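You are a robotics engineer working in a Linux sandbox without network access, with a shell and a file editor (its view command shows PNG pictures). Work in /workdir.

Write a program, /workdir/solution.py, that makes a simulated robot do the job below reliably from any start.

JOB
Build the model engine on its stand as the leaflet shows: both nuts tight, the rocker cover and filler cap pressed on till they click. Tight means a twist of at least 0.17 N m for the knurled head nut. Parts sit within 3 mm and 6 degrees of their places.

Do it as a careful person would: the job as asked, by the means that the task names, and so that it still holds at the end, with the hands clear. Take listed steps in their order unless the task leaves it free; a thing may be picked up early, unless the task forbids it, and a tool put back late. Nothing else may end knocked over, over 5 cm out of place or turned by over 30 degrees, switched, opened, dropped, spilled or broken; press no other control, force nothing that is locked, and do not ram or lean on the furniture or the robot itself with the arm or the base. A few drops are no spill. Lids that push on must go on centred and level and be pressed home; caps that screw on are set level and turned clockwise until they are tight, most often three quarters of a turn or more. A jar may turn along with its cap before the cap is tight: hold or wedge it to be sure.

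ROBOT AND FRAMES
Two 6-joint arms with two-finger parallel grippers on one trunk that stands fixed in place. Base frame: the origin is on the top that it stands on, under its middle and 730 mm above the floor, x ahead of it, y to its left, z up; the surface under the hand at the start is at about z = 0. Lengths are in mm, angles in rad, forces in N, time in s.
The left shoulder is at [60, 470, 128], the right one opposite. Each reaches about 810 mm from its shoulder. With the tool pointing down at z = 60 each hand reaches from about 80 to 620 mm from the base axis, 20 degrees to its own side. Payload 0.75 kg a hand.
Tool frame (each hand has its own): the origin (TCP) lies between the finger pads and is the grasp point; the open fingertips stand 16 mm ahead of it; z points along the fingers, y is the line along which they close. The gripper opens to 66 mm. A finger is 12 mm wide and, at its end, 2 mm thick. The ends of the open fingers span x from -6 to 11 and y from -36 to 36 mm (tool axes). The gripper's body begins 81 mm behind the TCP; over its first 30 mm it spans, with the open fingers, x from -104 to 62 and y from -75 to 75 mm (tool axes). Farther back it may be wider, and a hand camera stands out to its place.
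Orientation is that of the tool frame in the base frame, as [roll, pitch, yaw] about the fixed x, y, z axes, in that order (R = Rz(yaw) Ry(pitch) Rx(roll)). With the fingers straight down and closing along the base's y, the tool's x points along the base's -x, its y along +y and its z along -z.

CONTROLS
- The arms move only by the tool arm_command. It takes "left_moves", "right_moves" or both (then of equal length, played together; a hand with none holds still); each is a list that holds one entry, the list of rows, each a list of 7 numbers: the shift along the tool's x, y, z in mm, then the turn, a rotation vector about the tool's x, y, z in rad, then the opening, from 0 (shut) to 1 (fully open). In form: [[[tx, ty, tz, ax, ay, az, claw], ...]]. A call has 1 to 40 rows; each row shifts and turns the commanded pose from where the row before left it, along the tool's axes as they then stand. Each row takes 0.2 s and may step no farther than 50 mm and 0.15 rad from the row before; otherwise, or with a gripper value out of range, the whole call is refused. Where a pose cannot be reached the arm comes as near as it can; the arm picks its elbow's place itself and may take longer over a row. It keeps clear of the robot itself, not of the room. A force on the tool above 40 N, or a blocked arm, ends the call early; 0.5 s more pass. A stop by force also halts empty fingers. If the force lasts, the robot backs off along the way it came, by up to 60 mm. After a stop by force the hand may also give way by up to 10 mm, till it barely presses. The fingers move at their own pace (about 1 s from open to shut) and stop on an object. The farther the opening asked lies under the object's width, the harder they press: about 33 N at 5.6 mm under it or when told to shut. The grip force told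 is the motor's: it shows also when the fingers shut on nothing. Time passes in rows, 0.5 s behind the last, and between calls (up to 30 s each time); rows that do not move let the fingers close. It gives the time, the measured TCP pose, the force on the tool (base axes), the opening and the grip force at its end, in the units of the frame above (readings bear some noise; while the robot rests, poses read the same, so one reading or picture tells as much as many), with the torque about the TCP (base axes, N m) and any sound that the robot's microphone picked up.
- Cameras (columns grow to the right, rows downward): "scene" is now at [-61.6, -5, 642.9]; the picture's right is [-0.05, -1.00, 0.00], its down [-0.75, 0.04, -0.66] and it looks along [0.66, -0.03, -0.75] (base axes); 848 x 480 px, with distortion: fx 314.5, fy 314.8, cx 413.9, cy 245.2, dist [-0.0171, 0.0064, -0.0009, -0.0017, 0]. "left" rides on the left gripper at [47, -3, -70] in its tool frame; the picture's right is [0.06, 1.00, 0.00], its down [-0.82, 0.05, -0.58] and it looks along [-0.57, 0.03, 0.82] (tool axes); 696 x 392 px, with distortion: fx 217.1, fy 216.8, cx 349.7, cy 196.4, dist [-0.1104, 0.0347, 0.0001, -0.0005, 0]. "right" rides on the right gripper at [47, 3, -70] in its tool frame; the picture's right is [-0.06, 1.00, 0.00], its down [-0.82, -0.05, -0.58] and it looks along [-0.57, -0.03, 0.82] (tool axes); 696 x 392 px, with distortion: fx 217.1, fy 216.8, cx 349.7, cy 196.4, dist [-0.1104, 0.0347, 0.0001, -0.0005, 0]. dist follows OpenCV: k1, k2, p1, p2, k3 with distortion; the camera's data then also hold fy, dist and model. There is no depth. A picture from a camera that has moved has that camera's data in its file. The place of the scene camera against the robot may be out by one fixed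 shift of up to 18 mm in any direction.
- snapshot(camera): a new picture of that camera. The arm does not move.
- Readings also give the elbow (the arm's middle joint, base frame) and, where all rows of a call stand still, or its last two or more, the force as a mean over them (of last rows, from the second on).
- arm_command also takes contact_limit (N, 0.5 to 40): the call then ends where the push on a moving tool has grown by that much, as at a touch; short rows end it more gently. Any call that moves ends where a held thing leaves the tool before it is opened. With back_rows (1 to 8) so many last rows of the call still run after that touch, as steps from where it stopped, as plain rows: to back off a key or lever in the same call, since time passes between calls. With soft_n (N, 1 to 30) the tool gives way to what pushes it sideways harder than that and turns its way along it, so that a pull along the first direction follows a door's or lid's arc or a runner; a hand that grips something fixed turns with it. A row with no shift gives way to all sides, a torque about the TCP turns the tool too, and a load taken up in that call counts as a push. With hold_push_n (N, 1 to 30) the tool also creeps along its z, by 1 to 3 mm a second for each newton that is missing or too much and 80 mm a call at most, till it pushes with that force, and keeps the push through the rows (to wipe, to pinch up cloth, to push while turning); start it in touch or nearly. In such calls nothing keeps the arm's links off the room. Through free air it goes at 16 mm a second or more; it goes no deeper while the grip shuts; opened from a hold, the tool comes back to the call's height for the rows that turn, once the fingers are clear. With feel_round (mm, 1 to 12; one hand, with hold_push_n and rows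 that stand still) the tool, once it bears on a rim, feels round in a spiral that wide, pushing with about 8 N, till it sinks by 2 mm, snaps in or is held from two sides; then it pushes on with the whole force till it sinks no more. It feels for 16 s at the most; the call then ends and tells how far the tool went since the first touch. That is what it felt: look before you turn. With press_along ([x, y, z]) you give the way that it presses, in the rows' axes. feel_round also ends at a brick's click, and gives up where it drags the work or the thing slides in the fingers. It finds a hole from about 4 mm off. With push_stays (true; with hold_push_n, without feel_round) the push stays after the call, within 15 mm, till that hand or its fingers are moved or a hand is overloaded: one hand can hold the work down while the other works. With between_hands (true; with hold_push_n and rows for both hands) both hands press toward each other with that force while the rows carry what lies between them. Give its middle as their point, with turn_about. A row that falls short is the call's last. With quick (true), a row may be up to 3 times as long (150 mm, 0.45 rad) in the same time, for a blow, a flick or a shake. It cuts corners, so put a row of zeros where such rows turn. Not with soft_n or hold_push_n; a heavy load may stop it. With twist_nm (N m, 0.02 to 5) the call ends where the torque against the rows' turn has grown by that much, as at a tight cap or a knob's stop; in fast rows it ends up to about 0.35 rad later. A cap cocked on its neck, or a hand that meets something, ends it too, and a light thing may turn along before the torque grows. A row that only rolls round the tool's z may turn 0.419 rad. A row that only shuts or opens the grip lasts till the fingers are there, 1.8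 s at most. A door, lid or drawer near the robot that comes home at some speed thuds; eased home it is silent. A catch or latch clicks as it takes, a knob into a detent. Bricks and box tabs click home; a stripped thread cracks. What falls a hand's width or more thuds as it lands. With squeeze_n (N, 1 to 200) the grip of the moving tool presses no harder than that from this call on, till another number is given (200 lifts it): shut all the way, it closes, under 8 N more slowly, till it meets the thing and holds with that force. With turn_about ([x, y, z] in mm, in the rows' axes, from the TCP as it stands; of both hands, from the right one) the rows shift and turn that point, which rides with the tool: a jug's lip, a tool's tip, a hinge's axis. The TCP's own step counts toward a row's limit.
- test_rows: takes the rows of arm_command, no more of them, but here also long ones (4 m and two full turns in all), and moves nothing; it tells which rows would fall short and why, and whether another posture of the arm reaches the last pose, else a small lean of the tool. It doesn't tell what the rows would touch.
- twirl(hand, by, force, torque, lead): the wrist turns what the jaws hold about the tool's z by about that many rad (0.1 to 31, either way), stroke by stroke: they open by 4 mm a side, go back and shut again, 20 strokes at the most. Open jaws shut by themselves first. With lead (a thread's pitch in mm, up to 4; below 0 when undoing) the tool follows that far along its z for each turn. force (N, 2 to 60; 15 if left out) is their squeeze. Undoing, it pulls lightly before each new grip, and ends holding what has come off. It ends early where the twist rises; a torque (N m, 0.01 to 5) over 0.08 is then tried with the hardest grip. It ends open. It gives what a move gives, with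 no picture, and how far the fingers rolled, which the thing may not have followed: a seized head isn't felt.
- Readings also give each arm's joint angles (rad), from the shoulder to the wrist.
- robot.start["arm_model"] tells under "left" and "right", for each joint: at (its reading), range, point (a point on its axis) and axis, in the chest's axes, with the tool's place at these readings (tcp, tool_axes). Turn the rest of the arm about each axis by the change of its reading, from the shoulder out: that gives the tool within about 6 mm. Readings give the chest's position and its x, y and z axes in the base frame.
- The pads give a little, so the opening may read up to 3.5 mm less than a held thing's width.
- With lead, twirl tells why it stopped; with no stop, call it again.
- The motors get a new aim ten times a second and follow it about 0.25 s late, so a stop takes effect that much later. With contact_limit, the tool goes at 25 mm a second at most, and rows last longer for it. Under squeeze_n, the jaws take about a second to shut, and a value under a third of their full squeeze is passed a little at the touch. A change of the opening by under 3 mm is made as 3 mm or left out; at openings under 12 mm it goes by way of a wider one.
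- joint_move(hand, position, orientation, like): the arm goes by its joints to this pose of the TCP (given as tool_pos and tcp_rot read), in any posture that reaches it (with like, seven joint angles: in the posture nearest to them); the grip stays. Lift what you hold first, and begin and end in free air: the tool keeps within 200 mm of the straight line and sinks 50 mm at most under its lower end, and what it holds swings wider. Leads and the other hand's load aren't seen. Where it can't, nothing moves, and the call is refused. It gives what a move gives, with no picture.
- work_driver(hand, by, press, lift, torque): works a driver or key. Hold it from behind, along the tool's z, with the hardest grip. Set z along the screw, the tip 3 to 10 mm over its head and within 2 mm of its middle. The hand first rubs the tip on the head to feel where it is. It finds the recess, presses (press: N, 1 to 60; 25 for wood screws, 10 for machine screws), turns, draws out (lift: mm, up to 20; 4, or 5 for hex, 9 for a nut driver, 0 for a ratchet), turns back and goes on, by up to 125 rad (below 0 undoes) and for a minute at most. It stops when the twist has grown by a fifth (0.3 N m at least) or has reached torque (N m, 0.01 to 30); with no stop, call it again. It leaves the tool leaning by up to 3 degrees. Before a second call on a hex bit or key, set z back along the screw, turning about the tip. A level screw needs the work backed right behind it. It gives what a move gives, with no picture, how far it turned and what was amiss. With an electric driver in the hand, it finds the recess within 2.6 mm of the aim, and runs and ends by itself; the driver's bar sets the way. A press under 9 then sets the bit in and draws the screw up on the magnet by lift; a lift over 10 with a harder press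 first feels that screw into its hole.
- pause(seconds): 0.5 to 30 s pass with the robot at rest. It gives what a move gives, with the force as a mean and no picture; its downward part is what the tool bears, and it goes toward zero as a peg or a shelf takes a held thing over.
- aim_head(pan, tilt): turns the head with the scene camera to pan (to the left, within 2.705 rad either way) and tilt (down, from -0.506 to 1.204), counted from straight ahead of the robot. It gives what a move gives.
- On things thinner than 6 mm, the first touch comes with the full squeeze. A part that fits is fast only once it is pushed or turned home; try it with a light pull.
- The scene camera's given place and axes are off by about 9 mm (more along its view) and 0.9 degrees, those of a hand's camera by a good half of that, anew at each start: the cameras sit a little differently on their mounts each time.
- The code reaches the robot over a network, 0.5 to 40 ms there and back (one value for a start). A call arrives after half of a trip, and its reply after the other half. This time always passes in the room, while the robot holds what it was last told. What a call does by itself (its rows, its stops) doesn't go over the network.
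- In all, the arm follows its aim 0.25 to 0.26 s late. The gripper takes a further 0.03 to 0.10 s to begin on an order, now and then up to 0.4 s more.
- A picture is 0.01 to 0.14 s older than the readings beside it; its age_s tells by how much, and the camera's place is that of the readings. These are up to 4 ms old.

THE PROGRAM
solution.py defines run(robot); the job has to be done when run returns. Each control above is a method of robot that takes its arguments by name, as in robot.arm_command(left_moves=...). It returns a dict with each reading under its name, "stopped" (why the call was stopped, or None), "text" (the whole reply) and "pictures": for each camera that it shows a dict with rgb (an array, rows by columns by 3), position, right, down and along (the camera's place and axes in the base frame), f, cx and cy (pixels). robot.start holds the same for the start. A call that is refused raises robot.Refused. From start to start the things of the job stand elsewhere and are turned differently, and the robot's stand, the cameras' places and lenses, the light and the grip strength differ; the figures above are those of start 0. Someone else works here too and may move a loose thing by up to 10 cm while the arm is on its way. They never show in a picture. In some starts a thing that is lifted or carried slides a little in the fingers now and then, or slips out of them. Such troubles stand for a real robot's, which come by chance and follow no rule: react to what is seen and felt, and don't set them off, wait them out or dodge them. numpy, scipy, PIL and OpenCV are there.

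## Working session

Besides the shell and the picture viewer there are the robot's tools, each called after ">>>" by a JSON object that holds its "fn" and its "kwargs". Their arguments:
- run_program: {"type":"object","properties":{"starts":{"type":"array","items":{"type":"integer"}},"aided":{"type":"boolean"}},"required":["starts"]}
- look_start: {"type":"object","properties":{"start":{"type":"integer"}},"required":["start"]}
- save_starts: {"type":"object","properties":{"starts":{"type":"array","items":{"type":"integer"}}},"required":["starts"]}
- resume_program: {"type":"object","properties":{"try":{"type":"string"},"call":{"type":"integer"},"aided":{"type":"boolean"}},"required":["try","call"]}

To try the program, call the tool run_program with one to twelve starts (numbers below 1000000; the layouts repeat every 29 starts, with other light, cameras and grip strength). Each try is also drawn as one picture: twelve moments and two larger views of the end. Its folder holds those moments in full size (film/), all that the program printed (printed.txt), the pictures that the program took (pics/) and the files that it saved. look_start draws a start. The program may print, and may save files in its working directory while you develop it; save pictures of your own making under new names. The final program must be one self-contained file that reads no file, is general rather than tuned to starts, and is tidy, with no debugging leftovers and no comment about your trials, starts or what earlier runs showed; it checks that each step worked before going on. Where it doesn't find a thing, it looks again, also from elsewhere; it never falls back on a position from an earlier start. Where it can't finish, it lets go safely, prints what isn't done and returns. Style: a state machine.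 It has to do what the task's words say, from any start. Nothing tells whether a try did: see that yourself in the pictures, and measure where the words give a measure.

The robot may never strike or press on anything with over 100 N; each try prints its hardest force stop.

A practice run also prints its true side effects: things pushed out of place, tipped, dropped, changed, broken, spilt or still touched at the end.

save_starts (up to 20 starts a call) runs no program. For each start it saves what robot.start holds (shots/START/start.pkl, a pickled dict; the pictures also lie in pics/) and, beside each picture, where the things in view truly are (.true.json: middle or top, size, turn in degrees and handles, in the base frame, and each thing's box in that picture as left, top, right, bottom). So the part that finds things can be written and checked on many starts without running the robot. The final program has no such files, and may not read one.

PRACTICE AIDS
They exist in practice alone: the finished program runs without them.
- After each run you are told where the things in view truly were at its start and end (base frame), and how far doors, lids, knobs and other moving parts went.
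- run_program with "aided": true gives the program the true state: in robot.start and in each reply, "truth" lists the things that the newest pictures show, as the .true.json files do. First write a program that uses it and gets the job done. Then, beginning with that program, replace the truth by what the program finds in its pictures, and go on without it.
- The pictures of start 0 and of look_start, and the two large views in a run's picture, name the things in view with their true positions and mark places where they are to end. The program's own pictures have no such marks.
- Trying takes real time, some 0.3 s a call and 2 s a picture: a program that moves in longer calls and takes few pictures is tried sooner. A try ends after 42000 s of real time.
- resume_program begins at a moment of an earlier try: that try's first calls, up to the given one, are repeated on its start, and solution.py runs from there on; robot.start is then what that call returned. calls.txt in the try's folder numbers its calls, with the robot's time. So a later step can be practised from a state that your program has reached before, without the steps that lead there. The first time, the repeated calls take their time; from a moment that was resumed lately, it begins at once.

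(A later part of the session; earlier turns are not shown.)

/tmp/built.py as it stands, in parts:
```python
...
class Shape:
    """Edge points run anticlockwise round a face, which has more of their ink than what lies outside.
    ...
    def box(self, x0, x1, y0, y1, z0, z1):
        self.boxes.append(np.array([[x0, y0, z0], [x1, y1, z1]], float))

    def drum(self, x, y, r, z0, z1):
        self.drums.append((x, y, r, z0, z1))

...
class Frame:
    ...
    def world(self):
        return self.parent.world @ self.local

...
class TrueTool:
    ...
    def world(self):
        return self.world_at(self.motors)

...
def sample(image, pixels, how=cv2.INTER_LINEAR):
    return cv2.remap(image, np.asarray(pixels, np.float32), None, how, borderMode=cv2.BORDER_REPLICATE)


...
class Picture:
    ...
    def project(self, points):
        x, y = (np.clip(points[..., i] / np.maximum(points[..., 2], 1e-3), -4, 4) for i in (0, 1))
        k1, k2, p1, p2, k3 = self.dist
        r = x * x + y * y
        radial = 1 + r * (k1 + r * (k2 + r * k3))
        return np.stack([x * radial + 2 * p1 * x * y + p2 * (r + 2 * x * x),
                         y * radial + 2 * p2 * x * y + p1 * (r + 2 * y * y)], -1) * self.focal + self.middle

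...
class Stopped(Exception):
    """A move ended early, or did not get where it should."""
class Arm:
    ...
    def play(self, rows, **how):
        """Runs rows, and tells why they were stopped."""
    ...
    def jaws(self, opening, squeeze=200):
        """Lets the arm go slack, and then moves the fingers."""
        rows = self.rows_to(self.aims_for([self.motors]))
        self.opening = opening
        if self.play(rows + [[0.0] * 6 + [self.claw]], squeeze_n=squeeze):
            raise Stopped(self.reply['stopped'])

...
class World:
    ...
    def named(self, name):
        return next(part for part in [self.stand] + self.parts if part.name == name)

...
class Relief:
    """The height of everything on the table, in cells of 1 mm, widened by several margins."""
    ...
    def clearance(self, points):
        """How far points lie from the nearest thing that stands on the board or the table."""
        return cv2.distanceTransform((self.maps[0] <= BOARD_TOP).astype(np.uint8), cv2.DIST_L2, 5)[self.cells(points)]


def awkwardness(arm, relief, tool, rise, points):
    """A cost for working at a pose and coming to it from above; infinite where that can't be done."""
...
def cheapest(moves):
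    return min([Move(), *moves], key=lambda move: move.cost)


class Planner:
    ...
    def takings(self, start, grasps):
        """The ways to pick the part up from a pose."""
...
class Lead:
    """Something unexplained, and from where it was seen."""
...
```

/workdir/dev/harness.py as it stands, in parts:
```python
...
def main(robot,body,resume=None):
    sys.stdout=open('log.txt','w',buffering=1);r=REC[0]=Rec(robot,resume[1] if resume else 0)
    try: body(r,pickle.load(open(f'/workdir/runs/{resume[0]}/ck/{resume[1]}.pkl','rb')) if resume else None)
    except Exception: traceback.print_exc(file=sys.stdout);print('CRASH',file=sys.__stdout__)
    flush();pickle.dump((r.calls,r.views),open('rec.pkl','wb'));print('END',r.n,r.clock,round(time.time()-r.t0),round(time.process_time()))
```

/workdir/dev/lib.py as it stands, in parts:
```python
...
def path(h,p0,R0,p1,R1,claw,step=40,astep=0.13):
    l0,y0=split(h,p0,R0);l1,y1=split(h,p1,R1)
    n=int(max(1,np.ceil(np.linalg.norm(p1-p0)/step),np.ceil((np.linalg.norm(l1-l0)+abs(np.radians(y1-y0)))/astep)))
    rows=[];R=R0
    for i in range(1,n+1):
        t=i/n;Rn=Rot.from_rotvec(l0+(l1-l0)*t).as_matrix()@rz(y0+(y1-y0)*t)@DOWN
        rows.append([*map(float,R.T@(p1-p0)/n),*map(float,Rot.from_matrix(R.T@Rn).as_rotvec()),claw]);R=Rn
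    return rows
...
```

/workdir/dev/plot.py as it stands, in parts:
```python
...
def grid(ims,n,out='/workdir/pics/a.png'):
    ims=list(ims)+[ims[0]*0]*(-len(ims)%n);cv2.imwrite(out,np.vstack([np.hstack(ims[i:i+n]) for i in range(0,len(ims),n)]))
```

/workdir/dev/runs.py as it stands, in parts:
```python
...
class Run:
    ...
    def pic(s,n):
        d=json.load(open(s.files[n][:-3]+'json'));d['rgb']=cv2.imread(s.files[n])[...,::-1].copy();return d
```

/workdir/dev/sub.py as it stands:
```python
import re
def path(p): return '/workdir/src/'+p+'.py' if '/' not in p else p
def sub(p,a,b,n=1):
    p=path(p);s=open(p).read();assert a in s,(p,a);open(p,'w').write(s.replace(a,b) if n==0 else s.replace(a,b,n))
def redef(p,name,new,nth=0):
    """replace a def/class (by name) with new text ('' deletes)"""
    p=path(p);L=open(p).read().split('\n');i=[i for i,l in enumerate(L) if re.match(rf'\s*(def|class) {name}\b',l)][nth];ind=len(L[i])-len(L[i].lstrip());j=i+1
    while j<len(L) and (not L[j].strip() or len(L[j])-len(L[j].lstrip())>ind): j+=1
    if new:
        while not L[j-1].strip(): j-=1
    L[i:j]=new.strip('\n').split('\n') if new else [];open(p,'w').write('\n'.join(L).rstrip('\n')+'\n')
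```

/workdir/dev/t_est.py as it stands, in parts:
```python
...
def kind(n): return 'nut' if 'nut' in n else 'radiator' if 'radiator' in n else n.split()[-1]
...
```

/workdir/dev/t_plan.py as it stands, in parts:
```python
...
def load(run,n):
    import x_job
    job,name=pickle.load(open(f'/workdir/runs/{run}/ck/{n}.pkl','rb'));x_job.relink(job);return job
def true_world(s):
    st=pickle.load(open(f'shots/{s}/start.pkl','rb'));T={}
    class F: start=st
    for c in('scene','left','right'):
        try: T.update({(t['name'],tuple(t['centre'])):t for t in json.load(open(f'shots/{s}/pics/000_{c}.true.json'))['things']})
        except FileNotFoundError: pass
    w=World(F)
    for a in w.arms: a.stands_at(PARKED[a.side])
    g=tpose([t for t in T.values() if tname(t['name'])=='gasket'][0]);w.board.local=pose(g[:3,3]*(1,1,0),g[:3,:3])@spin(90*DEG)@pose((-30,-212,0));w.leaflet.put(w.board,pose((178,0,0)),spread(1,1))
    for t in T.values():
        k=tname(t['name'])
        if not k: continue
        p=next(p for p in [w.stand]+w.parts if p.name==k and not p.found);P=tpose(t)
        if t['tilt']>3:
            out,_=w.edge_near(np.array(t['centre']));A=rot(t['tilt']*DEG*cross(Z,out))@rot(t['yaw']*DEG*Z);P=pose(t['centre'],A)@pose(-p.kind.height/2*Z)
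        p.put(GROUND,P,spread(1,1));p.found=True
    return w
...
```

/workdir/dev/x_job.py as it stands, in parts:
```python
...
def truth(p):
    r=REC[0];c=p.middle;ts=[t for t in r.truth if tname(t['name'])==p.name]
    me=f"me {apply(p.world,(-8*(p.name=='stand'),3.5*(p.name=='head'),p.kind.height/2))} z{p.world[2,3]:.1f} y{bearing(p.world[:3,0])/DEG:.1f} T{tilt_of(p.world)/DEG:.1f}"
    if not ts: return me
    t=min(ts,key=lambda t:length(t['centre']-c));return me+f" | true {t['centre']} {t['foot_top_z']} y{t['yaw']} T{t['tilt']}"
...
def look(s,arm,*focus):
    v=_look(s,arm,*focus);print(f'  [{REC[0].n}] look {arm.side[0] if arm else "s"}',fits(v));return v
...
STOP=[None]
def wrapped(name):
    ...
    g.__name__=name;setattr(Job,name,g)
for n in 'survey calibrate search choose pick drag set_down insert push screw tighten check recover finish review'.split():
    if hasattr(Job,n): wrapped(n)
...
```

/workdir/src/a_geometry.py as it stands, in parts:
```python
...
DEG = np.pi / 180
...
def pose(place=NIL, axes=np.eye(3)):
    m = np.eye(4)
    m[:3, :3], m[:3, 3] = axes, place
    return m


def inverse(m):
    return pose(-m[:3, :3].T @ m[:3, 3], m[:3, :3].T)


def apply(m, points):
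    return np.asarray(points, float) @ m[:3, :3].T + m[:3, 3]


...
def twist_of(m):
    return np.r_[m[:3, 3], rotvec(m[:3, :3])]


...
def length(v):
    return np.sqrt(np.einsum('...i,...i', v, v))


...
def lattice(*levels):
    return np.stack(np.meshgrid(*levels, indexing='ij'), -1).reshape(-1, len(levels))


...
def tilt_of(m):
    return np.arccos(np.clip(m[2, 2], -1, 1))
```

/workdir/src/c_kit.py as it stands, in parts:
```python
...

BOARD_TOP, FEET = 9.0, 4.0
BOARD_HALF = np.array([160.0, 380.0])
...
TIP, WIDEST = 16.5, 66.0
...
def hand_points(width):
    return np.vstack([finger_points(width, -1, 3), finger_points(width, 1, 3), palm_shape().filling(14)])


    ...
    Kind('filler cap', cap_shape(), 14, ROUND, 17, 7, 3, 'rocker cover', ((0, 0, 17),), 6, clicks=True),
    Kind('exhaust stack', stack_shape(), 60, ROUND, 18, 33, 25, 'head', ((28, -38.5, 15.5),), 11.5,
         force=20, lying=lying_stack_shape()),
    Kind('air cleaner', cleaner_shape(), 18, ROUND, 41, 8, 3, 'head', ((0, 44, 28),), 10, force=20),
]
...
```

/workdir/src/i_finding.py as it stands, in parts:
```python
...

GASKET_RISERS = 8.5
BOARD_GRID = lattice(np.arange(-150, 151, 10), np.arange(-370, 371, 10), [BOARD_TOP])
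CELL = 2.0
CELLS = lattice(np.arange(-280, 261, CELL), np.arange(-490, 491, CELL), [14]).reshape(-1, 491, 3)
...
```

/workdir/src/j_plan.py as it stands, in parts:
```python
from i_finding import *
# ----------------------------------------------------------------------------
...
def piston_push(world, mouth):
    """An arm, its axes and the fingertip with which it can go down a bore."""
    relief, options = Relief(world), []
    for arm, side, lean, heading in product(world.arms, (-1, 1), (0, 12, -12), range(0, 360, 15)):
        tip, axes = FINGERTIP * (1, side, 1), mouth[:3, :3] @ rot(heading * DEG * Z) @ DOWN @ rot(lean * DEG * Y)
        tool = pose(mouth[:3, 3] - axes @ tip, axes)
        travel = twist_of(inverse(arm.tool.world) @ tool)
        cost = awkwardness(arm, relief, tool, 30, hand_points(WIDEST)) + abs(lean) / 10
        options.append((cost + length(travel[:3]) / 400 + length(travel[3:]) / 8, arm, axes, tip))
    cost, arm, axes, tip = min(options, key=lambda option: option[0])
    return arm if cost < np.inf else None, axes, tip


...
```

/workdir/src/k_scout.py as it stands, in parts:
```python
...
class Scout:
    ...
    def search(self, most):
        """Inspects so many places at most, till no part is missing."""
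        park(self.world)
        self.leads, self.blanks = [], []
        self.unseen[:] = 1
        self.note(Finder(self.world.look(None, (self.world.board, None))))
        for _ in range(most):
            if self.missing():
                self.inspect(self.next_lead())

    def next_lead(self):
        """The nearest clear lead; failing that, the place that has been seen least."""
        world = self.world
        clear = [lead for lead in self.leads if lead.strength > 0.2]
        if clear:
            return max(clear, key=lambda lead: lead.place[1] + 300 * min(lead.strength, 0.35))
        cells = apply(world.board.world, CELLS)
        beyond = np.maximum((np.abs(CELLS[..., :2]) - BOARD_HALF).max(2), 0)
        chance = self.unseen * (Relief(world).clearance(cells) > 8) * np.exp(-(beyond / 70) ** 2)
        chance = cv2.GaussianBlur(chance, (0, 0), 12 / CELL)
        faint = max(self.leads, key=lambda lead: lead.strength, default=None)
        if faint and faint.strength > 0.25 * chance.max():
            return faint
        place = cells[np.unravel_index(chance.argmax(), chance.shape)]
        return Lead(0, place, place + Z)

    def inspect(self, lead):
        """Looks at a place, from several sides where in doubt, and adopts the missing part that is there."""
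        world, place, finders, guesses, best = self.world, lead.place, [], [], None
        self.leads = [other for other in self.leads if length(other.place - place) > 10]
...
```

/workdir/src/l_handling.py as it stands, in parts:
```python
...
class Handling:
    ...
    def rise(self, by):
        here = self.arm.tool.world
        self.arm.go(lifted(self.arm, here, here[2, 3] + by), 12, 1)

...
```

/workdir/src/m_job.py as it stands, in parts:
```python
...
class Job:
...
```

View /workdir/pics/a.png

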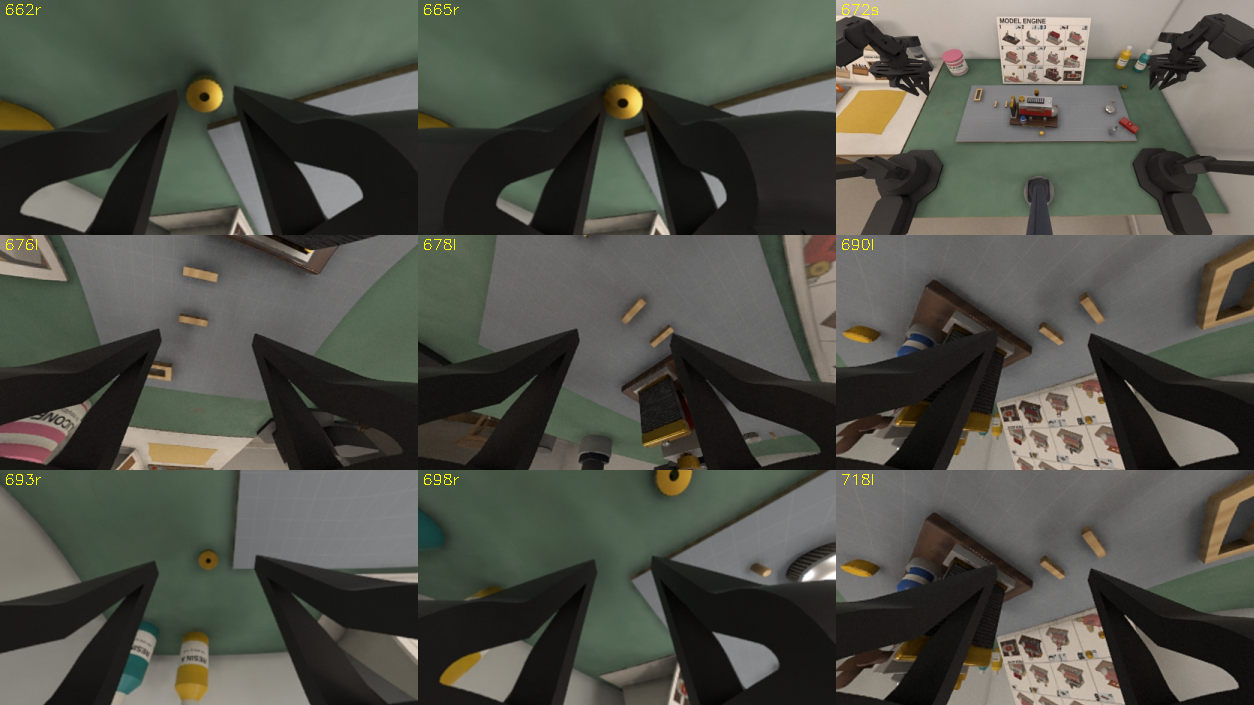

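```bash
cd /workdir && sed -i "s/if t\['tilt'\]>3:/if t['tilt']>(.5 if k=='stand' else 3):/" dev/t_plan.py && cat > /tmp/t.py <<'E'
import sys;sys.path[:0]=['/workdir/dev']
from t_plan import *
for s in (2,5,13,28):
    w=true_world(s);print(s,tilt_of(w.stand.world)/DEG,w.stand.world[:3,3])
E
OMP_NUM_THREADS=1 python3 /tmp/t.py; OMP_NUM_THREADS=1 python3 dev/t_plan.py 13 28; sed -n 15,40p src/c_kit.py; cat src/b_shape.py | sed -n 1,128p
```

```text
2 0.9999999999999002 [ 261.5 -163.    39. ]
5 0.9999999999999002 [259.5 -91.   39. ]
13 0.9999999999999002 [207.5 -33.   38. ]
28 0.0 [270.5 -42.4   9. ]
13
28 iston:T90l5.1/40,52>l0.7/0
def board_shape():
    s = Shape()
    s.rectangle(-160, 160, -380, 380, BOARD_TOP, (50, 110), NOT_GREEN)
    return s


def fixtures_shape():
    """What is fixed to the board: the radiator's holder and a peg."""
    s = Shape()
    s.box(52, 128, 314, 346, 0, 21)
    s.drum(44, -329, 7, 0, 23)
    return s


def leaflet_shape():
    """The card that leans back from its foot behind the board."""
    s = Shape()
    top = np.array([161.0, 0.0, 256.0])
    corners = [216 * Y, -216 * Y, top - 216 * Y, top + 216 * Y]
    for i in range(4):
        s.line(corners[i], corners[(i + 1) % 4], 40, LIGHT)
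    for step in range(24):
        s.box(top[0] * step / 24, top[0], -216, 216, 0, top[2] * (step + 1) / 24)
    return s


from a_geometry import *
# ----------------------------------------------------------------------------
# Shapes: the edges by which a part is found in a picture, and its bulk
# ----------------------------------------------------------------------------

LIGHT, DARK, RED, YELLOW, BLUE, NOT_GREEN, ANY = range(7)
INKS = np.array([[.33, .33, .33], [-.33, -.33, -.33], [1, -1, 0], [.5, .5, -1], [-1, 0, 1], [.7, -.9, .7],
                 [.33, .33, .33]])
GREY, SCARLET, COPPER, BROWN, BRASS, NAVY = np.array(
    [[0, 0, 0], [24, -12, -12], [17, -3, -14], [8, -2, -6], [14, 7, -21], [-16, -3, 19]]) / 100


class Shape:
    """Edge points run anticlockwise round a face, which has more of their ink than what lies outside.

    A point counts where its face is turned to the camera and its back face is not.
    An edge with a radius is the outline of a rod or a rounded corner about that line.
    """

    def __init__(self):
        self.rows, self.paints = np.zeros((0, 15)), np.zeros((0, 9))
        self.boxes, self.drums, self.ribs = [], [], None

    def points(self, places, tangents, ink, face=NIL, back=NIL, radius=0.0):
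        rows = np.zeros((len(places), 15))
        rows[:, 0:3], rows[:, 3:6], rows[:, 6:9], rows[:, 9:12] = places, tangents, face, back
        rows[:, 12:] = radius, ink, len(self.rows)
        self.rows = np.vstack([self.rows, rows])

    def line(self, a, b, count, ink, **how):
        a, b = np.array(a, float), np.array(b, float)
        self.points(a + np.outer(np.linspace(0, 1, count + 2)[1:-1], b - a), unit(b - a), ink, **how)

    def circle(self, x, y, z, r, count, ink, which='top', radius=0.0):
        """A level circle: on a 'top' or 'under' face, the outline of a 'far' rim or a 'foot', a 'band' round it,
        or the band at its upper 'end' while the top is turned away."""
        out, sign = ring(count), 1 if which in ('top', 'far') else -1
        places, tangents = (x, y, z - sign * radius) + out * (r - radius), cross(Z, out)
        if which in ('top', 'under'):
            self.points(places, sign * tangents, ink, sign * Z)
        elif which in ('band', 'end'):
            self.points(places, tangents, ink, out, Z * (which == 'end'))
        else:
            self.points(places, sign * tangents, ink, sign * Z, out, radius)
            self.points(places, -sign * tangents, ink, out, sign * Z, radius)

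    def patch(self, places, normals, tint):
        """Points of its surface that have a tint."""
        self.paints = np.vstack([self.paints, np.hstack(np.broadcast_arrays(places, normals, tint))])

    def sleeve(self, heights, r, tint):
        for z in heights:
            self.patch(z * Z + r * ring(12), ring(12), tint)

    def rod(self, x, y, z0, z1, r, count, ink):
        self.line((x, y, z0), (x, y, z1), count, ink, radius=r)
        self.line((x, y, z1), (x, y, z0), count, ink, radius=r)

    def rectangle(self, x0, x1, y0, y1, z, counts, ink, which='top', radius=0.0):
        """A level rectangle, of the same three kinds as a circle."""
        z += radius if which == 'foot' else -radius
        x0, x1, y0, y1 = x0 + radius, x1 - radius, y0 + radius, y1 - radius
        corners = [(x0, y0, z), (x1, y0, z), (x1, y1, z), (x0, y1, z)]
        for i, out in enumerate((-Y, X, Y, -X)):
            a, b = corners[i], corners[(i + 1) % 4]
            if which == 'foot':
                self.line(a, b, counts[i % 2], ink, face=out, radius=radius)
            else:
                self.line(a, b, counts[i % 2], ink, face=Z, back=out if which == 'far' else NIL, radius=radius)

    def uprights(self, x0, x1, y0, y1, z0, z1, count, ink, radius=0.0):
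        """The upright edges of a box, where they are its outline."""
        x0, x1, y0, y1 = x0 + radius, x1 - radius, y0 + radius, y1 - radius
        sides = (-X, -Y, X, Y, -X)
        for i, (x, y) in enumerate([(x0, y0), (x1, y0), (x1, y1), (x0, y1)]):
            self.line((x, y, z0), (x, y, z1), count, ink, face=sides[i], back=sides[i + 1], radius=radius)
            self.line((x, y, z1), (x, y, z0), count, ink, face=sides[i + 1], back=sides[i], radius=radius)

    def box(self, x0, x1, y0, y1, z0, z1):
        self.boxes.append(np.array([[x0, y0, z0], [x1, y1, z1]], float))

    def drum(self, x, y, r, z0, z1):
        self.drums.append((x, y, r, z0, z1))

    def pieces(self):
        """The corners of each convex piece of its bulk."""
        return ([lattice(*box.T) for box in self.boxes]
                + [np.vstack([(x, y, z) + r * ring(16) for z in (z0, z1)]) for x, y, r, z0, z1 in self.drums])

    @cached_property
    def corners(self):
        return np.vstack(self.pieces())

    def filling(self, spacing):
        """Points throughout its bulk."""
        points = [lattice(*(np.linspace(a, b, int((b - a) / spacing) + 2) for a, b in box.T)) for box in self.boxes]
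        for corners in self.pieces()[len(self.boxes):]:
            middle = corners.mean(0)
            points += [corners, middle + (corners - middle) * (0.5, 0.5, 1), middle + (corners - middle) * (1, 1, 0.3)]
        return np.vstack(points)

    def edges(self, eye):
        """The edge points as seen from the eye, and which of them are turned to it."""
        places, tangents, radius = self.rows[:, 0:3], self.rows[:, 3:6], self.rows[:, 12:13]
        view = eye - places
        across = view - tangents * (view * tangents).sum(1)[:, None]
        sine = np.minimum(radius / length(across)[:, None], 1)
        out = unit(cross(tangents, across)) * np.sqrt(1 - sine ** 2) + unit(across) * sine
        face, back = ((unit(view) * self.rows[:, i:i + 3]).sum(1) for i in (6, 9))
        shown = ((face > 0.05) | ~self.rows[:, 6:9].any(1)) & (back <= 0.05) & (length(across) > 0.2 * length(view))
        return places + radius * out, shown

    def hides(self, points, eye, grow):
        """Which points lie behind or in this shape's bulk, grown by a margin."""
        ray = eye - points
        ray[np.abs(ray) < 1e-9] = 1e-9
        hidden = np.zeros(len(points), bool)
        for low, high in self.boxes:
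            t0, t1 = (low - grow - points) / ray, (high + grow - points) / ray
            hidden |= np.maximum(np.minimum(t0, t1).max(1), 0) < np.minimum(np.maximum(t0, t1).min(1), 1)
        for x, y, r, z0, z1 in self.drums:
            off = points[:, :2] - (x, y)
            a, b = (ray[:, :2] ** 2).sum(1), (off * ray[:, :2]).sum(1)
            root = np.sqrt(np.maximum(b * b - a * ((off * off).sum(1) - (r + grow) ** 2), 0))
            t0, t1 = (z0 - grow - points[:, 2]) / ray[:, 2], (z1 + grow - points[:, 2]) / ray[:, 2]
            enter = np.maximum(np.maximum((-b - root) / a, np.minimum(t0, t1)), 0)
            hidden |= enter < np.minimum(np.minimum((root - b) / a, np.maximum(t0, t1)), 1)
        return hidden
```

```bash
cd /workdir && cat dev/col.py | head -40; cat dev/ov.py | head -40; ls dev; cat src/f_picture.py
```

```text
import sys;sys.path[:0]=['/workdir/dev','/workdir/src']
from mech import *
from runs import Run
from plot import grid
DIRS=[os.path.basename(d) for d in sorted(glob.glob('/workdir/runs/016_*'),key=lambda d:int(d.split('start')[1]))]
def load(r):
    R=Run(r);s,shots=pickle.load(open(R.d+'/col.pkl','rb'));w=s.w
    for p in w.parts: p.kind=KIND[p.name]
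    w.whites={};w.stand.kind=STAND;w.board.kind=BOARD
    w.leaflet=Part(w.belief,LEAFLET)
    for a in w.arms: a.motors=a.linkage.angles(PARK[a.side]);a.tool.moved_to(a.motors)
    v=View(w,w.scene,R.pic(4));assert find_board(v);w.leaflet.put(w.board,pose((180,-10,0)),spread((10,25,1),(.1,1,1.5)));v.track(w.leaflet);w.v0=v
    return R,w,shots
def shots_of(r):
    R,w,shots=load(r)
    for n,side,motors,place in shots:
        for a,m in zip(w.arms,motors): a.motors=m;a.tool.moved_to(m)
        arm=[a for a in w.arms if a.side==side][0];ts=R.by[n][4];t=min(ts,key=lambda t:length(np.array(t['centre'])-place))
        yield R,w,n,arm,place,t,ts
def crop(pic,uv,half,z):
    im=cv2.warpAffine(np.ascontiguousarray(pic['rgb'][...,::-1]),np.array([[z,0,(half-uv[0])*z],[0,z,(half-uv[1])*z]],float),(int(2*half*z),)*2,flags=cv2.INTER_CUBIC);return im
if __name__=='__main__':
    ims=[];plain={}
    for r in DIRS:
        for R,w,n,arm,place,t,ts in shots_of(r):
            d=R.pic(n);uv=Picture(d).project(apply(inverse(arm.camera.world),t['centre']));im=cv2.rotate(crop(d,uv,40,2),cv2.ROTATE_180);cv2.putText(im,f"{r[9:]}/{n} T{t['tilt']}",(2,12),0,.4,(0,255,255))
            if t['tilt']>3: ims.append(im)
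            else: plain.setdefault(t['name'],[]).append(im)
    grid(ims[::2]+[i for k,v in plain.items() if 'cover' not in k for i in v[::max(1,len(v)//4)][:4]],8)
# usage: ov.py run [-z zoom] [-c cols] [-p partname] [-n] calls...
import sys,pickle,glob,cv2,numpy as np,argparse
sys.path.insert(0,'/workdir/dev')
from plot import grid
ap=argparse.ArgumentParser();ap.add_argument('run');ap.add_argument('calls',nargs='+');ap.add_argument('-z',type=float,default=1);ap.add_argument('-c',type=int,default=2);ap.add_argument('-p');ap.add_argument('-n',action='store_true');ap.add_argument('-s',type=int,default=400);a=ap.parse_args()
from runs import Run;R=Run(a.run);V={v[0]:v for v in R.views};ims=[];ns=[]
for c in a.calls: ns+=[n for n in V if int(c.split('-')[0])<=n<=int(c.split('-')[-1])]
for n in ns:
    _,cam,fs=V[n][:3];im=cv2.imread(R.files[n]);im=(255*(im/255.)**.75).astype(np.uint8);z=a.z;o=np.zeros(2);size=(int(696*z),int(392*z))
    if cam=='scene': o=np.array([76,44.])
    if a.p:
        f=[f for f in fs if a.p in f[0]];size=(a.s,a.s);o=((f[0][1].min(0)+f[0][1].max(0))/2 if f else np.array([348,150]))-a.s/2/z
    im=cv2.warpAffine(im,np.array([[z,0,-o[0]*z],[0,z,-o[1]*z]],float),size,flags=cv2.INTER_CUBIC if z>1 else cv2.INTER_AREA)
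    for f in ([] if a.n else fs):
        for p,h in zip((f[1]-o)*z,f[2] if f[2] is not None else np.ones(len(f[1]))): cv2.circle(im,(int(p[0]*16),int(p[1]*16)),12 if z<=1 else 18,((0,255,0) if f[6] is not False else (0,255,255)) if h>.5 else (255,0,255),-1,cv2.LINE_AA,4)
    if cam!='scene': im=cv2.rotate(im,cv2.ROTATE_180)
    cv2.putText(im,str(n),(4,16),0,.6,(0,255,255),2);ims.append(im)
grid(ims,min(a.c,len(ims)))
Cs0.pkl
__pycache__
brief.sh
build.py
calib.py
calls.py
cmd.py
col.py
g_fing.py
g_leaf.py
g_parts.py
g_round.py
g_stand.py
g_stand2.py
geo.py
harness.py
kin.py
lg.sh
lib.py
mech.py
mont.py
ov.py
plot.py
runs.py
slides.py
stand.pkl
stub.sh
sub.py
t2.sh
t_edge.py
t_est.py
t_mask.py
t_plan.py
t_rect.py
t_show.py
t_small.py
t_survey.py
t_trim.py
t_z.py
tab.py
x_col.py
x_jit.py
x_job.py
x_nut.py
x_prof.py
x_right.py
x_test.py
from e_belief import *
# ----------------------------------------------------------------------------
# Pictures, and fitting a shape to one
# ----------------------------------------------------------------------------


def sample(image, pixels, how=cv2.INTER_LINEAR):
    return cv2.remap(image, np.asarray(pixels, np.float32), None, how, borderMode=cv2.BORDER_REPLICATE)


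def contrast(change, inks):
    """How strongly a change of colour goes the way of each ink."""
    return np.where(inks == ANY, 0.8 * np.sqrt(np.einsum('...c,...c', change, change)),
                    1.7 * np.einsum('...c,...c', change, INKS[inks].astype(np.float32)))


class Picture:
    def __init__(self, data):
        self.rgb = cv2.GaussianBlur(np.asarray(data['rgb'], np.float32), (0, 0), 0.6)
        self.focal = np.array([data['f'], data.get('fy', data['f'])])
        self.middle = np.array([data['cx'], data['cy']])
        self.dist = np.array(data.get('dist', np.zeros(5)), float)
        self.size = np.array(self.rgb.shape[1::-1])
        self.blocked = np.zeros(self.rgb.shape[:2], np.uint8)
        self.slopes = {}

    def project(self, points):
        x, y = (np.clip(points[..., i] / np.maximum(points[..., 2], 1e-3), -4, 4) for i in (0, 1))
        k1, k2, p1, p2, k3 = self.dist
        r = x * x + y * y
        radial = 1 + r * (k1 + r * (k2 + r * k3))
        return np.stack([x * radial + 2 * p1 * x * y + p2 * (r + 2 * x * x),
                         y * radial + 2 * p2 * x * y + p1 * (r + 2 * y * y)], -1) * self.focal + self.middle

    def rays(self, pixels):
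        flat = (np.reshape(pixels, (-1, 1, 2)) - self.middle) / self.focal
        flat = cv2.undistortPointsIter(flat, np.eye(3), self.dist, None, None, (cv2.TERM_CRITERIA_COUNT, 30, 0))
        return np.c_[flat[:, 0], np.ones(len(flat))]

    def shows(self, points):
        """Which points of the camera's frame are in the picture and not behind the robot."""
        pixels = self.project(points)
        inside = (points[..., 2] > 10) & (pixels > 4).all(-1) & (pixels < self.size - 5).all(-1)
        column, row = pixels[inside].round().astype(int).T
        inside[inside] = self.blocked[row, column] == 0
        return inside

    def paint(self, mask, corners, grow=0):
        """Marks where a convex piece shows."""
        corners = corners[corners[:, 2] > 1]
        if len(corners) > 2:
            hull = cv2.convexHull((8 * np.clip(self.project(corners), -3000, 3000)).round().astype(np.int32))
            cv2.fillConvexPoly(mask, hull, 1, shift=3)
            if grow:
                cv2.polylines(mask, [hull], True, 1, 2 * grow, shift=3)

    def slope(self, blur):
        if blur not in self.slopes:
            soft = cv2.GaussianBlur(np.sqrt(self.rgb), (0, 0), blur)
            self.slopes[blur] = [cv2.Sobel(soft, -1, 1 - i, i, scale=np.hypot(blur, 1) / 8) for i in (0, 1)]
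        return self.slopes[blur]

    def edge_offsets(self, pixels, normals, inks, reach):
        """How far along each normal the likeliest edge lies, and how clear it is (0 to 1)."""
        steps = np.arange(-2 * np.ceil(reach + 1), 2 * np.ceil(reach + 1) + 1) / 2
        track = pixels[:, None] + normals[:, None] * steps[:, None]
        aside = normals[:, None, ::-1] * (1, -1)
        colour = sum(sample(self.rgb, track + k * aside, cv2.INTER_CUBIC) for k in (-1, 0, 1)) / 3
        fall = np.maximum(contrast(colour[:, :-2] - colour[:, 2:], inks[:, None]), 0)
        before, at, after = fall[:, :-2], fall[:, 1:-1], fall[:, 2:]
        merit = np.sqrt(at) * np.exp(-0.5 * (steps[2:-2] / reach) ** 2) * ((at > before) & (at >= after))
        best = np.arange(len(pixels)), merit.argmax(1)
        between = (before - after)[best] / np.minimum((before - 2 * at + after)[best], -1e-6) / 4
        clear = np.clip((at[best] - 3) / (3 + 0.07 * colour.mean((1, 2))), 0, 1) * (merit[best] > 0)
        return steps[2:-2][best[1]] + np.clip(between, -0.5, 0.5), clear


class Outline:
    """A shape's visible edge points in a picture, and how they move with a twist of the shape."""

    def __init__(self, picture, shape, relative, others):
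        eye = inverse(relative)[:3, 3]
        points, shown = shape.edges(eye)
        shown[shown] = ~shape.hides(points[shown] + unit(eye - points[shown]), eye, -0.7)
        self.facing = shown.sum()
        shown &= picture.shows(apply(relative, points))
        for other, placed, grow in others:
            into = inverse(placed)
            shown[shown] = ~other.hides(apply(into @ relative, points[shown] + 2 * unit(eye - points[shown])),
                                        into[:3, 3], grow)
        self.picture, self.points, self.rows = picture, points[shown], shape.rows[shown]
        self.inks = self.rows[:, 13].astype(int)
        self.place(relative)

    def place(self, relative):
        seen = apply(relative, self.points)
        self.pixels = self.picture.project(seen)
        shift = (self.picture.project(seen + 0.01 * relative[:3, :3].T[:, None]) - self.pixels).transpose(1, 2, 0) * 100
        self.motion = np.concatenate([shift, cross(self.points[:, None], shift)], 2)
        self.normals = unit(np.einsum('nij,nj->ni', shift, self.rows[:, 3:6]))[:, ::-1] * (-1, 1)
        self.scale = self.picture.focal[0] / length(seen)

    def scores(self, pixels, pick, blur):
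        """How well the picked points lie on edges of their kind, for many sets of pixels."""
        gx, gy = (sample(g, pixels) for g in self.picture.slope(blur))
        nx, ny = self.normals[pick].astype(np.float32).T[..., None]
        askew = gx * ny - gy * nx
        along = contrast(-gx * nx - gy * ny, self.inks[pick]) - 0.7 * np.sqrt(np.einsum('...c,...c', askew, askew))
        return np.clip(along / 0.8, 0, 1).mean(1)


def widened(doubt):
    return 1.5 * doubt + np.diag(spread(0.6, 0.4) ** 2)


class Fit:
    """A shape drawn onto the edges of a picture from a first guess, and held back by a prior."""

    FEWEST = 14
    good = False

    def __init__(self, picture, shape, prior, doubt, guess, others, reaches):
        self.relative, self.share, self.count, self.surprise = guess, 0.0, 0, 0.0
        stiffness = np.linalg.inv(widened(doubt))
        for turn, reach in enumerate(reaches):
            if turn % 2 == 0:
                self.outline = outline = Outline(picture, shape, self.relative, others)
                self.count = len(outline.points)
                if self.count < self.FEWEST:
                    return
                edge = np.unique(outline.rows[:, 14], return_inverse=True)[1]
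                noise = 0.3 ** 2 + np.bincount(edge)[edge] / 3 * (0.2 ** 2 + (0.1 * outline.scale) ** 2)
            outline.place(self.relative)
            offsets, clear = picture.edge_offsets(outline.pixels, outline.normals, outline.inks, reach)
            slope = np.einsum('ni,nij->nj', outline.normals, outline.motion)
            drift, step = twist_of(inverse(prior) @ self.relative), np.zeros(6)
            for tolerance in reach * np.array([1.0, 0.6, 0.5]):
                trust = clear / (1 + ((offsets - slope @ step) / tolerance) ** 2) ** 2 / noise
                self.weight, pull = slope.T @ (slope * trust[:, None]), slope.T @ (trust * offsets)
                step = np.linalg.solve(self.weight + stiffness, pull - stiffness @ drift)
            self.relative = self.relative @ nudge(step)
        self.shift = twist_of(inverse(prior) @ self.relative)
        self.pull = (self.weight + stiffness) @ self.shift
        self.hits = clear * np.exp(-0.5 * ((offsets - slope @ step) / (0.55 + 0.1 * outline.scale)) ** 2)
        self.share = self.hits.mean()
        self.allow_for_flaws()
        change = np.linalg.solve(np.eye(6) + self.weight @ doubt, self.pull)
        self.surprise = np.sqrt(max(change @ doubt @ change, 0))

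    def allow_for_flaws(self):
        """No shape is exact, so its pose is trusted only so far, and less where few of its edges agree."""
        middle = self.outline.points.mean(0)
        size = np.sqrt(((self.outline.points - middle) ** 2).sum(1).mean())
        slip = (0.05 + 0.1 / self.outline.scale.mean()) / max(self.share, 0.1)
        view = inverse(self.relative)[:3, 3] - middle
        root = adjoint(pose(middle)) @ np.c_[np.diag([1, 1, 1] + [2 / size] * 3), np.r_[0.7 * view / size, NIL]] * slip
        damping = np.linalg.inv(np.eye(6) + self.weight @ root @ root.T)
        self.weight, self.pull = damping @ self.weight, damping @ self.pull


def best_fit(picture, shape, prior, doubt, others):
    """Tries a grid of poses over all that the prior allows, and refines the best few."""
    outline = Outline(picture, shape, prior, others)
    count = len(outline.points)
    if count < Fit.FEWEST:
        return Fit(picture, shape, prior, doubt, prior, others, (1.5,))
    sizes, axes = np.linalg.eigh(widened(doubt))
    root = axes * np.sqrt(np.maximum(sizes, 0))
    _, sway, modes = np.linalg.svd(outline.motion.reshape(-1, 6) @ root / np.sqrt(count), full_matrices=False)
    if sway[0] < 1.3:
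        return Fit(picture, shape, prior, doubt, prior, others, (3, 2, 1.5))
    step = 1.5
    while np.prod(2 * np.round(2.7 * sway / step) + 1) > 6000:
        step *= 1.15
    levels = [np.arange(-n, n + 1) * step for n in np.round(2.7 * sway / step)]
    grid = lattice(*levels)
    grid = grid[length(grid / (sway + 1e-9)) < 3.4]
    twists = grid / (sway + 1e-9) @ modes @ root.T
    pick = np.unique(np.linspace(0, count - 1, 110).astype(int))
    moved = outline.points[pick] @ Rotation.from_rotvec(twists[:, 3:]).as_matrix().transpose(0, 2, 1)
    scores = outline.scores(picture.project(apply(prior, moved + twists[:, None, :3])), pick, max(1, round(step / 2.5)))
    scores -= 0.003 * length(grid / (sway + 1e-9)) ** 2
    fits, top = [], scores.max()
    while not fits or (len(fits) < 3 and scores.max() > max(0.75 * top, 0)):
        best = scores.argmax()
        fits.append(Fit(picture, shape, prior, doubt, prior @ nudge(twists[best]), others,
                        (step + 2, step + 1, 3, 2, 1.5)))
        scores[length(grid - grid[best]) < 2.1 * step] = -1
    return max(fits, key=lambda fit: fit.share * min(1, fit.count / (0.7 * count)) - 0.003 * fit.surprise ** 2)
```

```bash
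cd /workdir && cat dev/runs.py; cat dev/t_survey.py | head -30; cat > /tmp/t.py <<'E'
import sys;sys.path[:0]=['/workdir/dev']
from t_plan import *
ims=[]
for r,n0 in (('028_start42',724),('028_start47',441)):
    R=Run(r);job=load(r,n0);B=job.world.board.world
    print(twist_of(inverse(B)@load(r,675 if n0==724 else 405).world.named('gasket').world))
    v=[v for v in R.views if v[0]>n0 and v[1]=='scene'][0]
    P=Picture(R.pic(v[0]));xs,ys=np.arange(-20,80,.25),np.arange(160,270,.25)
    im=sample(P.rgb,P.project(apply(inverse(v[3])@B,lattice(xs,ys,[17.5]))).reshape(len(xs),-1,2),cv2.INTER_CUBIC).clip(0,255).astype('u1')[...,::-1].copy()
    im[::40,::4]=0;im[::4,::40]=0;ims.append(im)
grid(ims,2)
E
OMP_NUM_THREADS=1 python3 /tmp/t.py
```

```text
import glob,pickle,json,cv2,numpy as np,os
def rundir(r): return f'/workdir/runs/{r}' if os.path.isdir(f'/workdir/runs/{r}') else sorted(glob.glob(f'/workdir/runs/{r}*'))[-1]
class Run:
    def __init__(s,r):
        s.d=rundir(r);s.calls,s.views=pickle.load(open(s.d+'/rec.pkl','rb'));s.by={c[0]:c for c in s.calls}
        fs=sorted(glob.glob(s.d+'/pics/*.png'),key=lambda f:int(os.path.basename(f).split('_')[0]));sn=[c[0] for c in s.calls if c[1]=='snapshot'];s.files=dict(zip(sn,fs[len(fs)-len(sn):]))
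    def pic(s,n):
        d=json.load(open(s.files[n][:-3]+'json'));d['rgb']=cv2.imread(s.files[n])[...,::-1].copy();return d
from col import *
from m_job import *
class Fake:
    def __init__(s,start,d): s.start,s.d=start,d
    def aim_head(s,**k): pass
    def snapshot(s,**k): return {'pictures':{'scene':s.d}}
_ad=Scout.adopt;LOG=[]
def ad(s,v,b): LOG.append(f'{b.kind.name[-5:]}{b.merit:.2f}');return _ad(s,v,b)
Scout.adopt=ad
for a in sys.argv[1:]:
    if a[0]=='r': R=Run('016_start'+a[1:]);st=pickle.load(open(f'shots/{a[1:]}/start.pkl','rb'));d=R.pic(4);T=R.by[4][4]
    else: st=pickle.load(open(f'shots/{a}/start.pkl','rb'));d=st['pictures']['scene'];import json;T=json.load(open(f'shots/{a}/pics/000_scene.true.json'))['things']
    w=World(Fake(st,d));t0=time.time();LOG.clear()
    if a[0]=='r':
        for arm in w.arms: arm.stands_at(PARKED[arm.side])
    Scout(w).survey(0);o=[]
    for t in T:
        k=tname(t['name'])
        if k and (k=='stand' or KIND[k].ways<3):
            p=w.named(k);e=twist_of(inverse(p.kind.most_like(tpose(t),p.world))@p.world)
            if not p.found or length(e[:3])>25 or abs(e[5])>.07: o.append(k+(' MISSING' if not p.found else f' {e[:3]} {e[5]/DEG:.0f}'))
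    print(a,f'{time.time()-t0:.0f}s',w.board.found,*LOG,'|',*o,flush=True)
[ 30.2 212.2  18.5  -0.    0.    1.6]
[ 30.2 212.   18.2  -0.    0.    1.6]
```

View /workdir/pics/a.png

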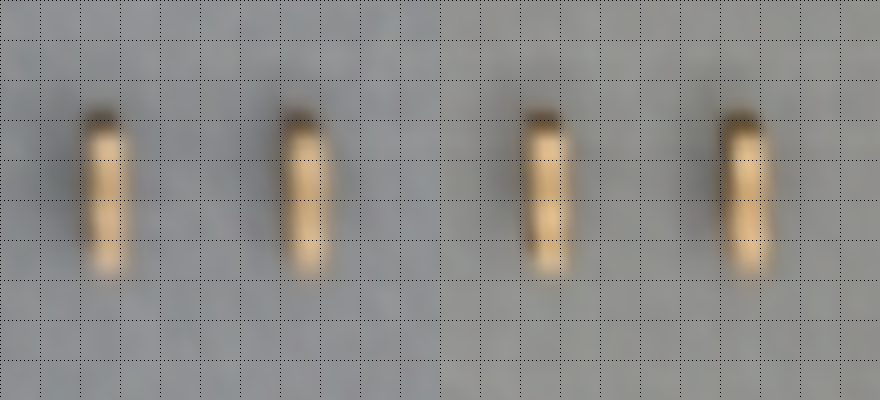

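```bash
cd /workdir && python3 - <<'E'
import sys;sys.path[:0]=['dev']
from sub import *
redef('c_kit','fixtures_shape','''
def fixtures_shape():
    """What is fixed to the board: the radiator's holder, the gasket's risers and the head's peg."""
    s = Shape()
    s.box(52, 128, 314, 346, 0, 21)
    for y in (187, 237):
        s.box(12, 48, y - 4, y + 4, 0, BOARD_TOP + RISERS)
    s.drum(44, -329, 7, 0, 23)
    return s
''')
sub('c_kit','BOARD_TOP, FEET = 9.0, 4.0','BOARD_TOP, RISERS, FEET = 9.0, 8.5, 4.0')
sub('i_finding','GASKET_RISERS = 8.5\n','')
sub('i_finding','GASKET_RISERS','RISERS')
sub('j_plan',"cost = awkwardness(arm, relief, tool, 30, hand_points(WIDEST)) + abs(lean) / 10","cost = awkwardness(arm, relief, pose(5 * Z) @ tool, 25, hand_points(WIDEST)) + abs(lean) / 10")
redef('k_scout','next_lead','''
    def next_lead(self):
        """The clear lead nearest to where a part was lost; failing that, the place that has been seen least."""
        world = self.world
        lost = next((part.middle for part in world.parts if not part.found and part.local[:3, 3].any()), 3000 * Y)
        clear = [lead for lead in self.leads if lead.strength > 0.2]
        if clear:
            return min(clear, key=lambda lead: length((lead.place - lost)[:2]) - 300 * min(lead.strength, 0.35))
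        cells = apply(world.board.world, CELLS)
        beyond = np.maximum((np.abs(CELLS[..., :2]) - BOARD_HALF).max(2), 0)
        chance = self.unseen * (Relief(world).clearance(cells) > 8) * np.exp(-(beyond / 70) ** 2)
        chance *= 1 + 4 * np.exp(-(length((cells - lost)[..., :2]) / 100) ** 2)
        chance = cv2.GaussianBlur(chance, (0, 0), 12 / CELL)
        faint = max(self.leads, key=lambda lead: lead.strength, default=None)
        if faint and faint.strength > 0.25 * chance.max():
            return faint
        place = cells[np.unravel_index(chance.argmax(), chance.shape)]
        return Lead(0, place, place + Z)
''')
E
cat dev/x_right.py; OMP_NUM_THREADS=1 python3 dev/t_survey.py 0 1 2 3 4 5 6 7 8 9 10 11
```

```text
from x_job import *
import x_job
def choose(s):
    w=s.world;s.moves+=1
    if s.moves>12: return s.finish
    m=StandPlanner(w).next_move(.8+.1*s.drags)
    if not m.arm:
        S={'stand':w.stand.world}
        for k in KINDS:
            S[k.name]=S[k.host]@pose(k.seats[0])
            for p in w.present():
                if p.kind is k and not m.arm and (tilt_of(p.world)>7*DEG or k.name in('oil filter','block')):
                    n=Planner(w,p,S[k.name]).next_move()
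                    if n.arm and not n.mounts: m=n
                    elif not n.arm: print('NO MOVE',k.name)
    if not m.arm:
        for p in w.present():
            if tilt_of(p.world)>3*DEG: print('TILTED',p.name,truth(p))
        print('MISSING',[k.name for k in s.scout.missing()]);return s.finish
    s.handling=Handling(w,m,(0,0,0));return s.pick
Job.choose=choose;wrapped('choose')
0 6s True stand0.70 asket0.91 head0.81 cover0.90 | block MISSING radiator MISSING
1 6s True stand0.69 block0.81 asket0.89 head0.81 cover0.88 iator0.50 | radiator [-0.8 -0.1 -0. ] 7
2 6s True stand0.72 block0.93 asket0.92 head0.79 cover0.79 iator0.67 |
3 8s True stand0.66 block0.81 asket0.90 head0.56 cover0.82 iator0.66 |
4 7s True stand0.63 block0.47 asket0.81 head0.75 cover0.79 iator0.65 | stand [ 3.7 30.8  0.4] 0 block [  8.4 -35.3   0. ] 2 gasket [  0.5 -30.3   0.1] 1 head [11.4 38.3  2.6] -1 radiator [  5.5 -31.7  -0.1] 0 rocker cover [21.6 28.  -0.5] 1
5 9s True stand0.67 block0.71 asket0.84 head0.69 cover0.89 | block [ -3.  -25.7   0. ] 1 head [11.  27.9  0.9] 0 radiator MISSING rocker cover [-28.2  -7.7  -0. ] 1
6 8s True stand0.69 block0.83 asket0.88 head0.80 cover0.65 iator0.61 |
7 8s True stand0.64 block0.87 asket0.89 head0.73 cover0.88 iator0.60 |
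8 6s True stand0.61 block0.76 asket0.86 head0.78 cover0.87 | radiator MISSING
9 7s True stand0.67 block0.84 asket0.93 head0.76 cover0.90 iator0.59 |
10 9s True stand0.61 block0.83 asket0.90 head0.75 cover0.53 iator0.61 |
11 8s True stand0.67 block0.77 asket0.90 head0.77 cover0.74 iator0.61 |
```

```bash
cd /workdir && cat > dev/x_drop.py <<'E'
from x_job import *
import x_job
TODO=['rocker cover','head','gasket','block','radiator','exhaust stack','oil filter','piston','air cleaner']*2+['radiator','head','gasket']*2
def choose(s):
    w=s.world;s.setbacks=0
    if not TODO: return s.finish
    p=w.named(TODO[0])
    if not p.found: print('NOT FOUND',TODO.pop(0));return s.choose
    P=Planner(w,p);m=cheapest(replace(m,cost=m.cost+m.grasp.cost,goal=m.start) for m in P.takings(p.world,P.grasps))
    if not m.arm: print('NO MOVE',TODO.pop(0));return s.choose
    s.handling=Handling(w,m,(0,0,0));return s.pick
def set_down(s):
    h=s.handling;TODO.pop(0);h.arm.opening=h.kind.width+4;h.arm.play([[0.]*6+[h.arm.claw]]);h.rise(25);h.arm.jaws(0);s.world.look(h.arm);print('DROPPED',truth(h.part));raise Stopped('injected drop')
Job.choose=choose;wrapped('choose');Job.set_down=set_down;wrapped('set_down')
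_search=Job.search
Job.MOST_PLACES=14
E
cat > solution.py <<'E'
import sys,os; sys.path[:0]=['/workdir/dev']
import harness,x_job
x_job.STOP[0]=lambda job,name: job.setbacks>=3
def run(robot):
    if os.getcwd().endswith('113'): import x_drop
    harness.main(robot,x_job.body)
E
OMP_NUM_THREADS=1 python3 dev/t_plan.py 26
```

```text
26
```

>>> {"fn": "run_program", "kwargs": {"starts": [100,113], "aided": true}}

```text
start 100: the program ran to its end; ended at 1043 s after 1796 calls; force stops 0; side effects: none; picture: runs/030_start100/film.png
truly, at the start (base frame, mm): engine display stand middle [207.0, -33.0, 68.0], turned -168.0 degrees; model engine block middle [472.0, 165.0, 30.0], turned -91.0 degrees; model piston middle [222.0, 209.0, 21.0], turned 7.0 degrees; model piston middle [378.0, 1.0, 21.0], turned 76.0 degrees; model piston middle [238.0, 84.0, 21.0], turned 61.0 degrees; model piston middle [216.0, 271.0, 21.0], turned 18.0 degrees; model head gasket middle [387.0, 167.0, 19.0], turned -91.0 degrees; model cylinder head middle [446.0, -251.0, 28.0], turned -91.0 degrees; model air cleaner middle [499.0, -370.0, 18.0], turned -10.0 degrees; model exhaust stack middle [298.0, -344.0, 39.0], turned -35.0 degrees; model radiator core middle [450.0, 284.0, 54.0], turned -91.0 degrees; model oil filter middle [370.0, 70.0, 26.0], turned 15.0 degrees; knurled head nut middle [426.0, -406.0, 16.0], turned 161.0 degrees; knurled head nut middle [258.0, -389.0, 16.0], turned -164.0 degrees; model rocker cover middle [346.0, -224.0, 21.0], turned -91.0 degrees; model filler cap middle [292.0, -170.0, 16.0], turned 129.0 degrees
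truly, at the end (base frame, mm): engine display stand middle [200.0, -31.0, 68.0], turned -169.0 degrees; model engine block middle [193.0, -32.0, 72.0], turned 11.0 degrees; model piston middle [205.0, -30.0, 74.0], turned 80.0 degrees; model piston middle [156.0, -39.0, 79.0], turned -92.0 degrees; model piston middle [181.0, -35.0, 73.0], turned 89.0 degrees; model piston middle [230.0, -25.0, 81.0], turned 75.0 degrees; model head gasket middle [192.0, -33.0, 94.0], turned 12.0 degrees; model cylinder head middle [193.0, -37.0, 114.0], turned -169.0 degrees; model air cleaner middle [200.0, -76.0, 132.0], turned -38.0 degrees; model exhaust stack middle [156.0, -2.0, 140.0], turned 25.0 degrees; model radiator core middle [288.0, -14.0, 70.0], turned 11.0 degrees; model oil filter middle [237.0, 19.0, 41.0], turned 12.0 degrees; knurled head nut middle [136.0, -44.0, 121.0], turned -142.0 degrees; knurled head nut middle [246.0, -22.0, 123.0], turned -126.0 degrees; model rocker cover middle [191.0, -33.0, 127.0], turned -169.0 degrees; model filler cap middle [191.0, -33.0, 139.0], turned 175.0 degrees
LEFT [] the head would not go onto its seat

start 113: the program ran to its end; ended at 752 s after 589 calls; force stops 0; side effects: none; picture: runs/030_start113/film.png
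truly, at the start (base frame, mm): engine display stand middle [362.0, -39.0, 70.0], turned -90.0 degrees; model engine block middle [463.0, 96.0, 30.0], turned 86.0 degrees; model piston middle [507.0, 300.0, 21.0], turned -83.0 degrees; model piston middle [303.0, 182.0, 21.0], turned -160.0 degrees; model piston middle [243.0, 259.0, 21.0], turned -155.0 degrees; model piston middle [462.0, 225.0, 21.0], turned 145.0 degrees; model head gasket middle [392.0, 165.0, 19.0], turned -90.0 degrees; model cylinder head middle [461.0, -252.0, 28.0], turned -90.0 degrees; model air cleaner middle [271.0, -227.0, 18.0], turned 59.0 degrees; model exhaust stack middle [437.0, -425.0, 39.0], turned -2.0 degrees; model radiator core middle [452.0, 283.0, 54.0], turned -90.0 degrees; model oil filter middle [210.0, 171.0, 26.0], turned 34.0 degrees; knurled head nut middle [260.0, 116.0, 16.0], turned -149.0 degrees; knurled head nut middle [248.0, 3.0, 16.0], turned -48.0 degrees; model rocker cover middle [216.0, -343.0, 21.0], turned -48.0 degrees; model filler cap middle [373.0, -238.0, 16.0], turned 26.0 degrees
truly, at the end (base frame, mm): engine display stand middle [362.0, -39.0, 70.0], turned -90.0 degrees; model engine block middle [455.0, 99.0, 30.0], turned 85.0 degrees; model piston middle [507.0, 300.0, 21.0], turned -83.0 degrees; model piston middle [303.0, 182.0, 21.0], turned -160.0 degrees; model piston middle [265.0, 268.0, 19.0], turned 118.0 degrees; model piston middle [462.0, 225.0, 21.0], turned 145.0 degrees; model head gasket middle [393.0, 167.0, 19.0], turned -90.0 degrees; model cylinder head middle [454.0, -252.0, 28.0], turned -92.0 degrees; model air cleaner middle [268.0, -228.0, 18.0], turned 59.0 degrees; model exhaust stack middle [434.0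, -458.0, 9.0], turned 0.0 degrees; model radiator core middle [452.0, 283.0, 54.0], turned -91.0 degrees; model oil filter middle [164.0, 164.0, 10.0], turned -107.0 degrees; knurled head nut middle [260.0, 116.0, 16.0], turned -149.0 degrees; knurled head nut middle [248.0, 3.0, 16.0], turned -48.0 degrees; model rocker cover middle [221.0, -341.0, 21.0], turned -47.0 degrees; model filler cap middle [373.0, -238.0, 16.0], turned 26.0 degrees
LEFT ['radiator', 'oil filter', 'block', 'piston', 'piston', 'piston', 'piston', 'gasket', 'head', 'nut', 'nut', 'rocker cover', 'filler cap', 'exhaust stack', 'air cleaner'] injected drop
```

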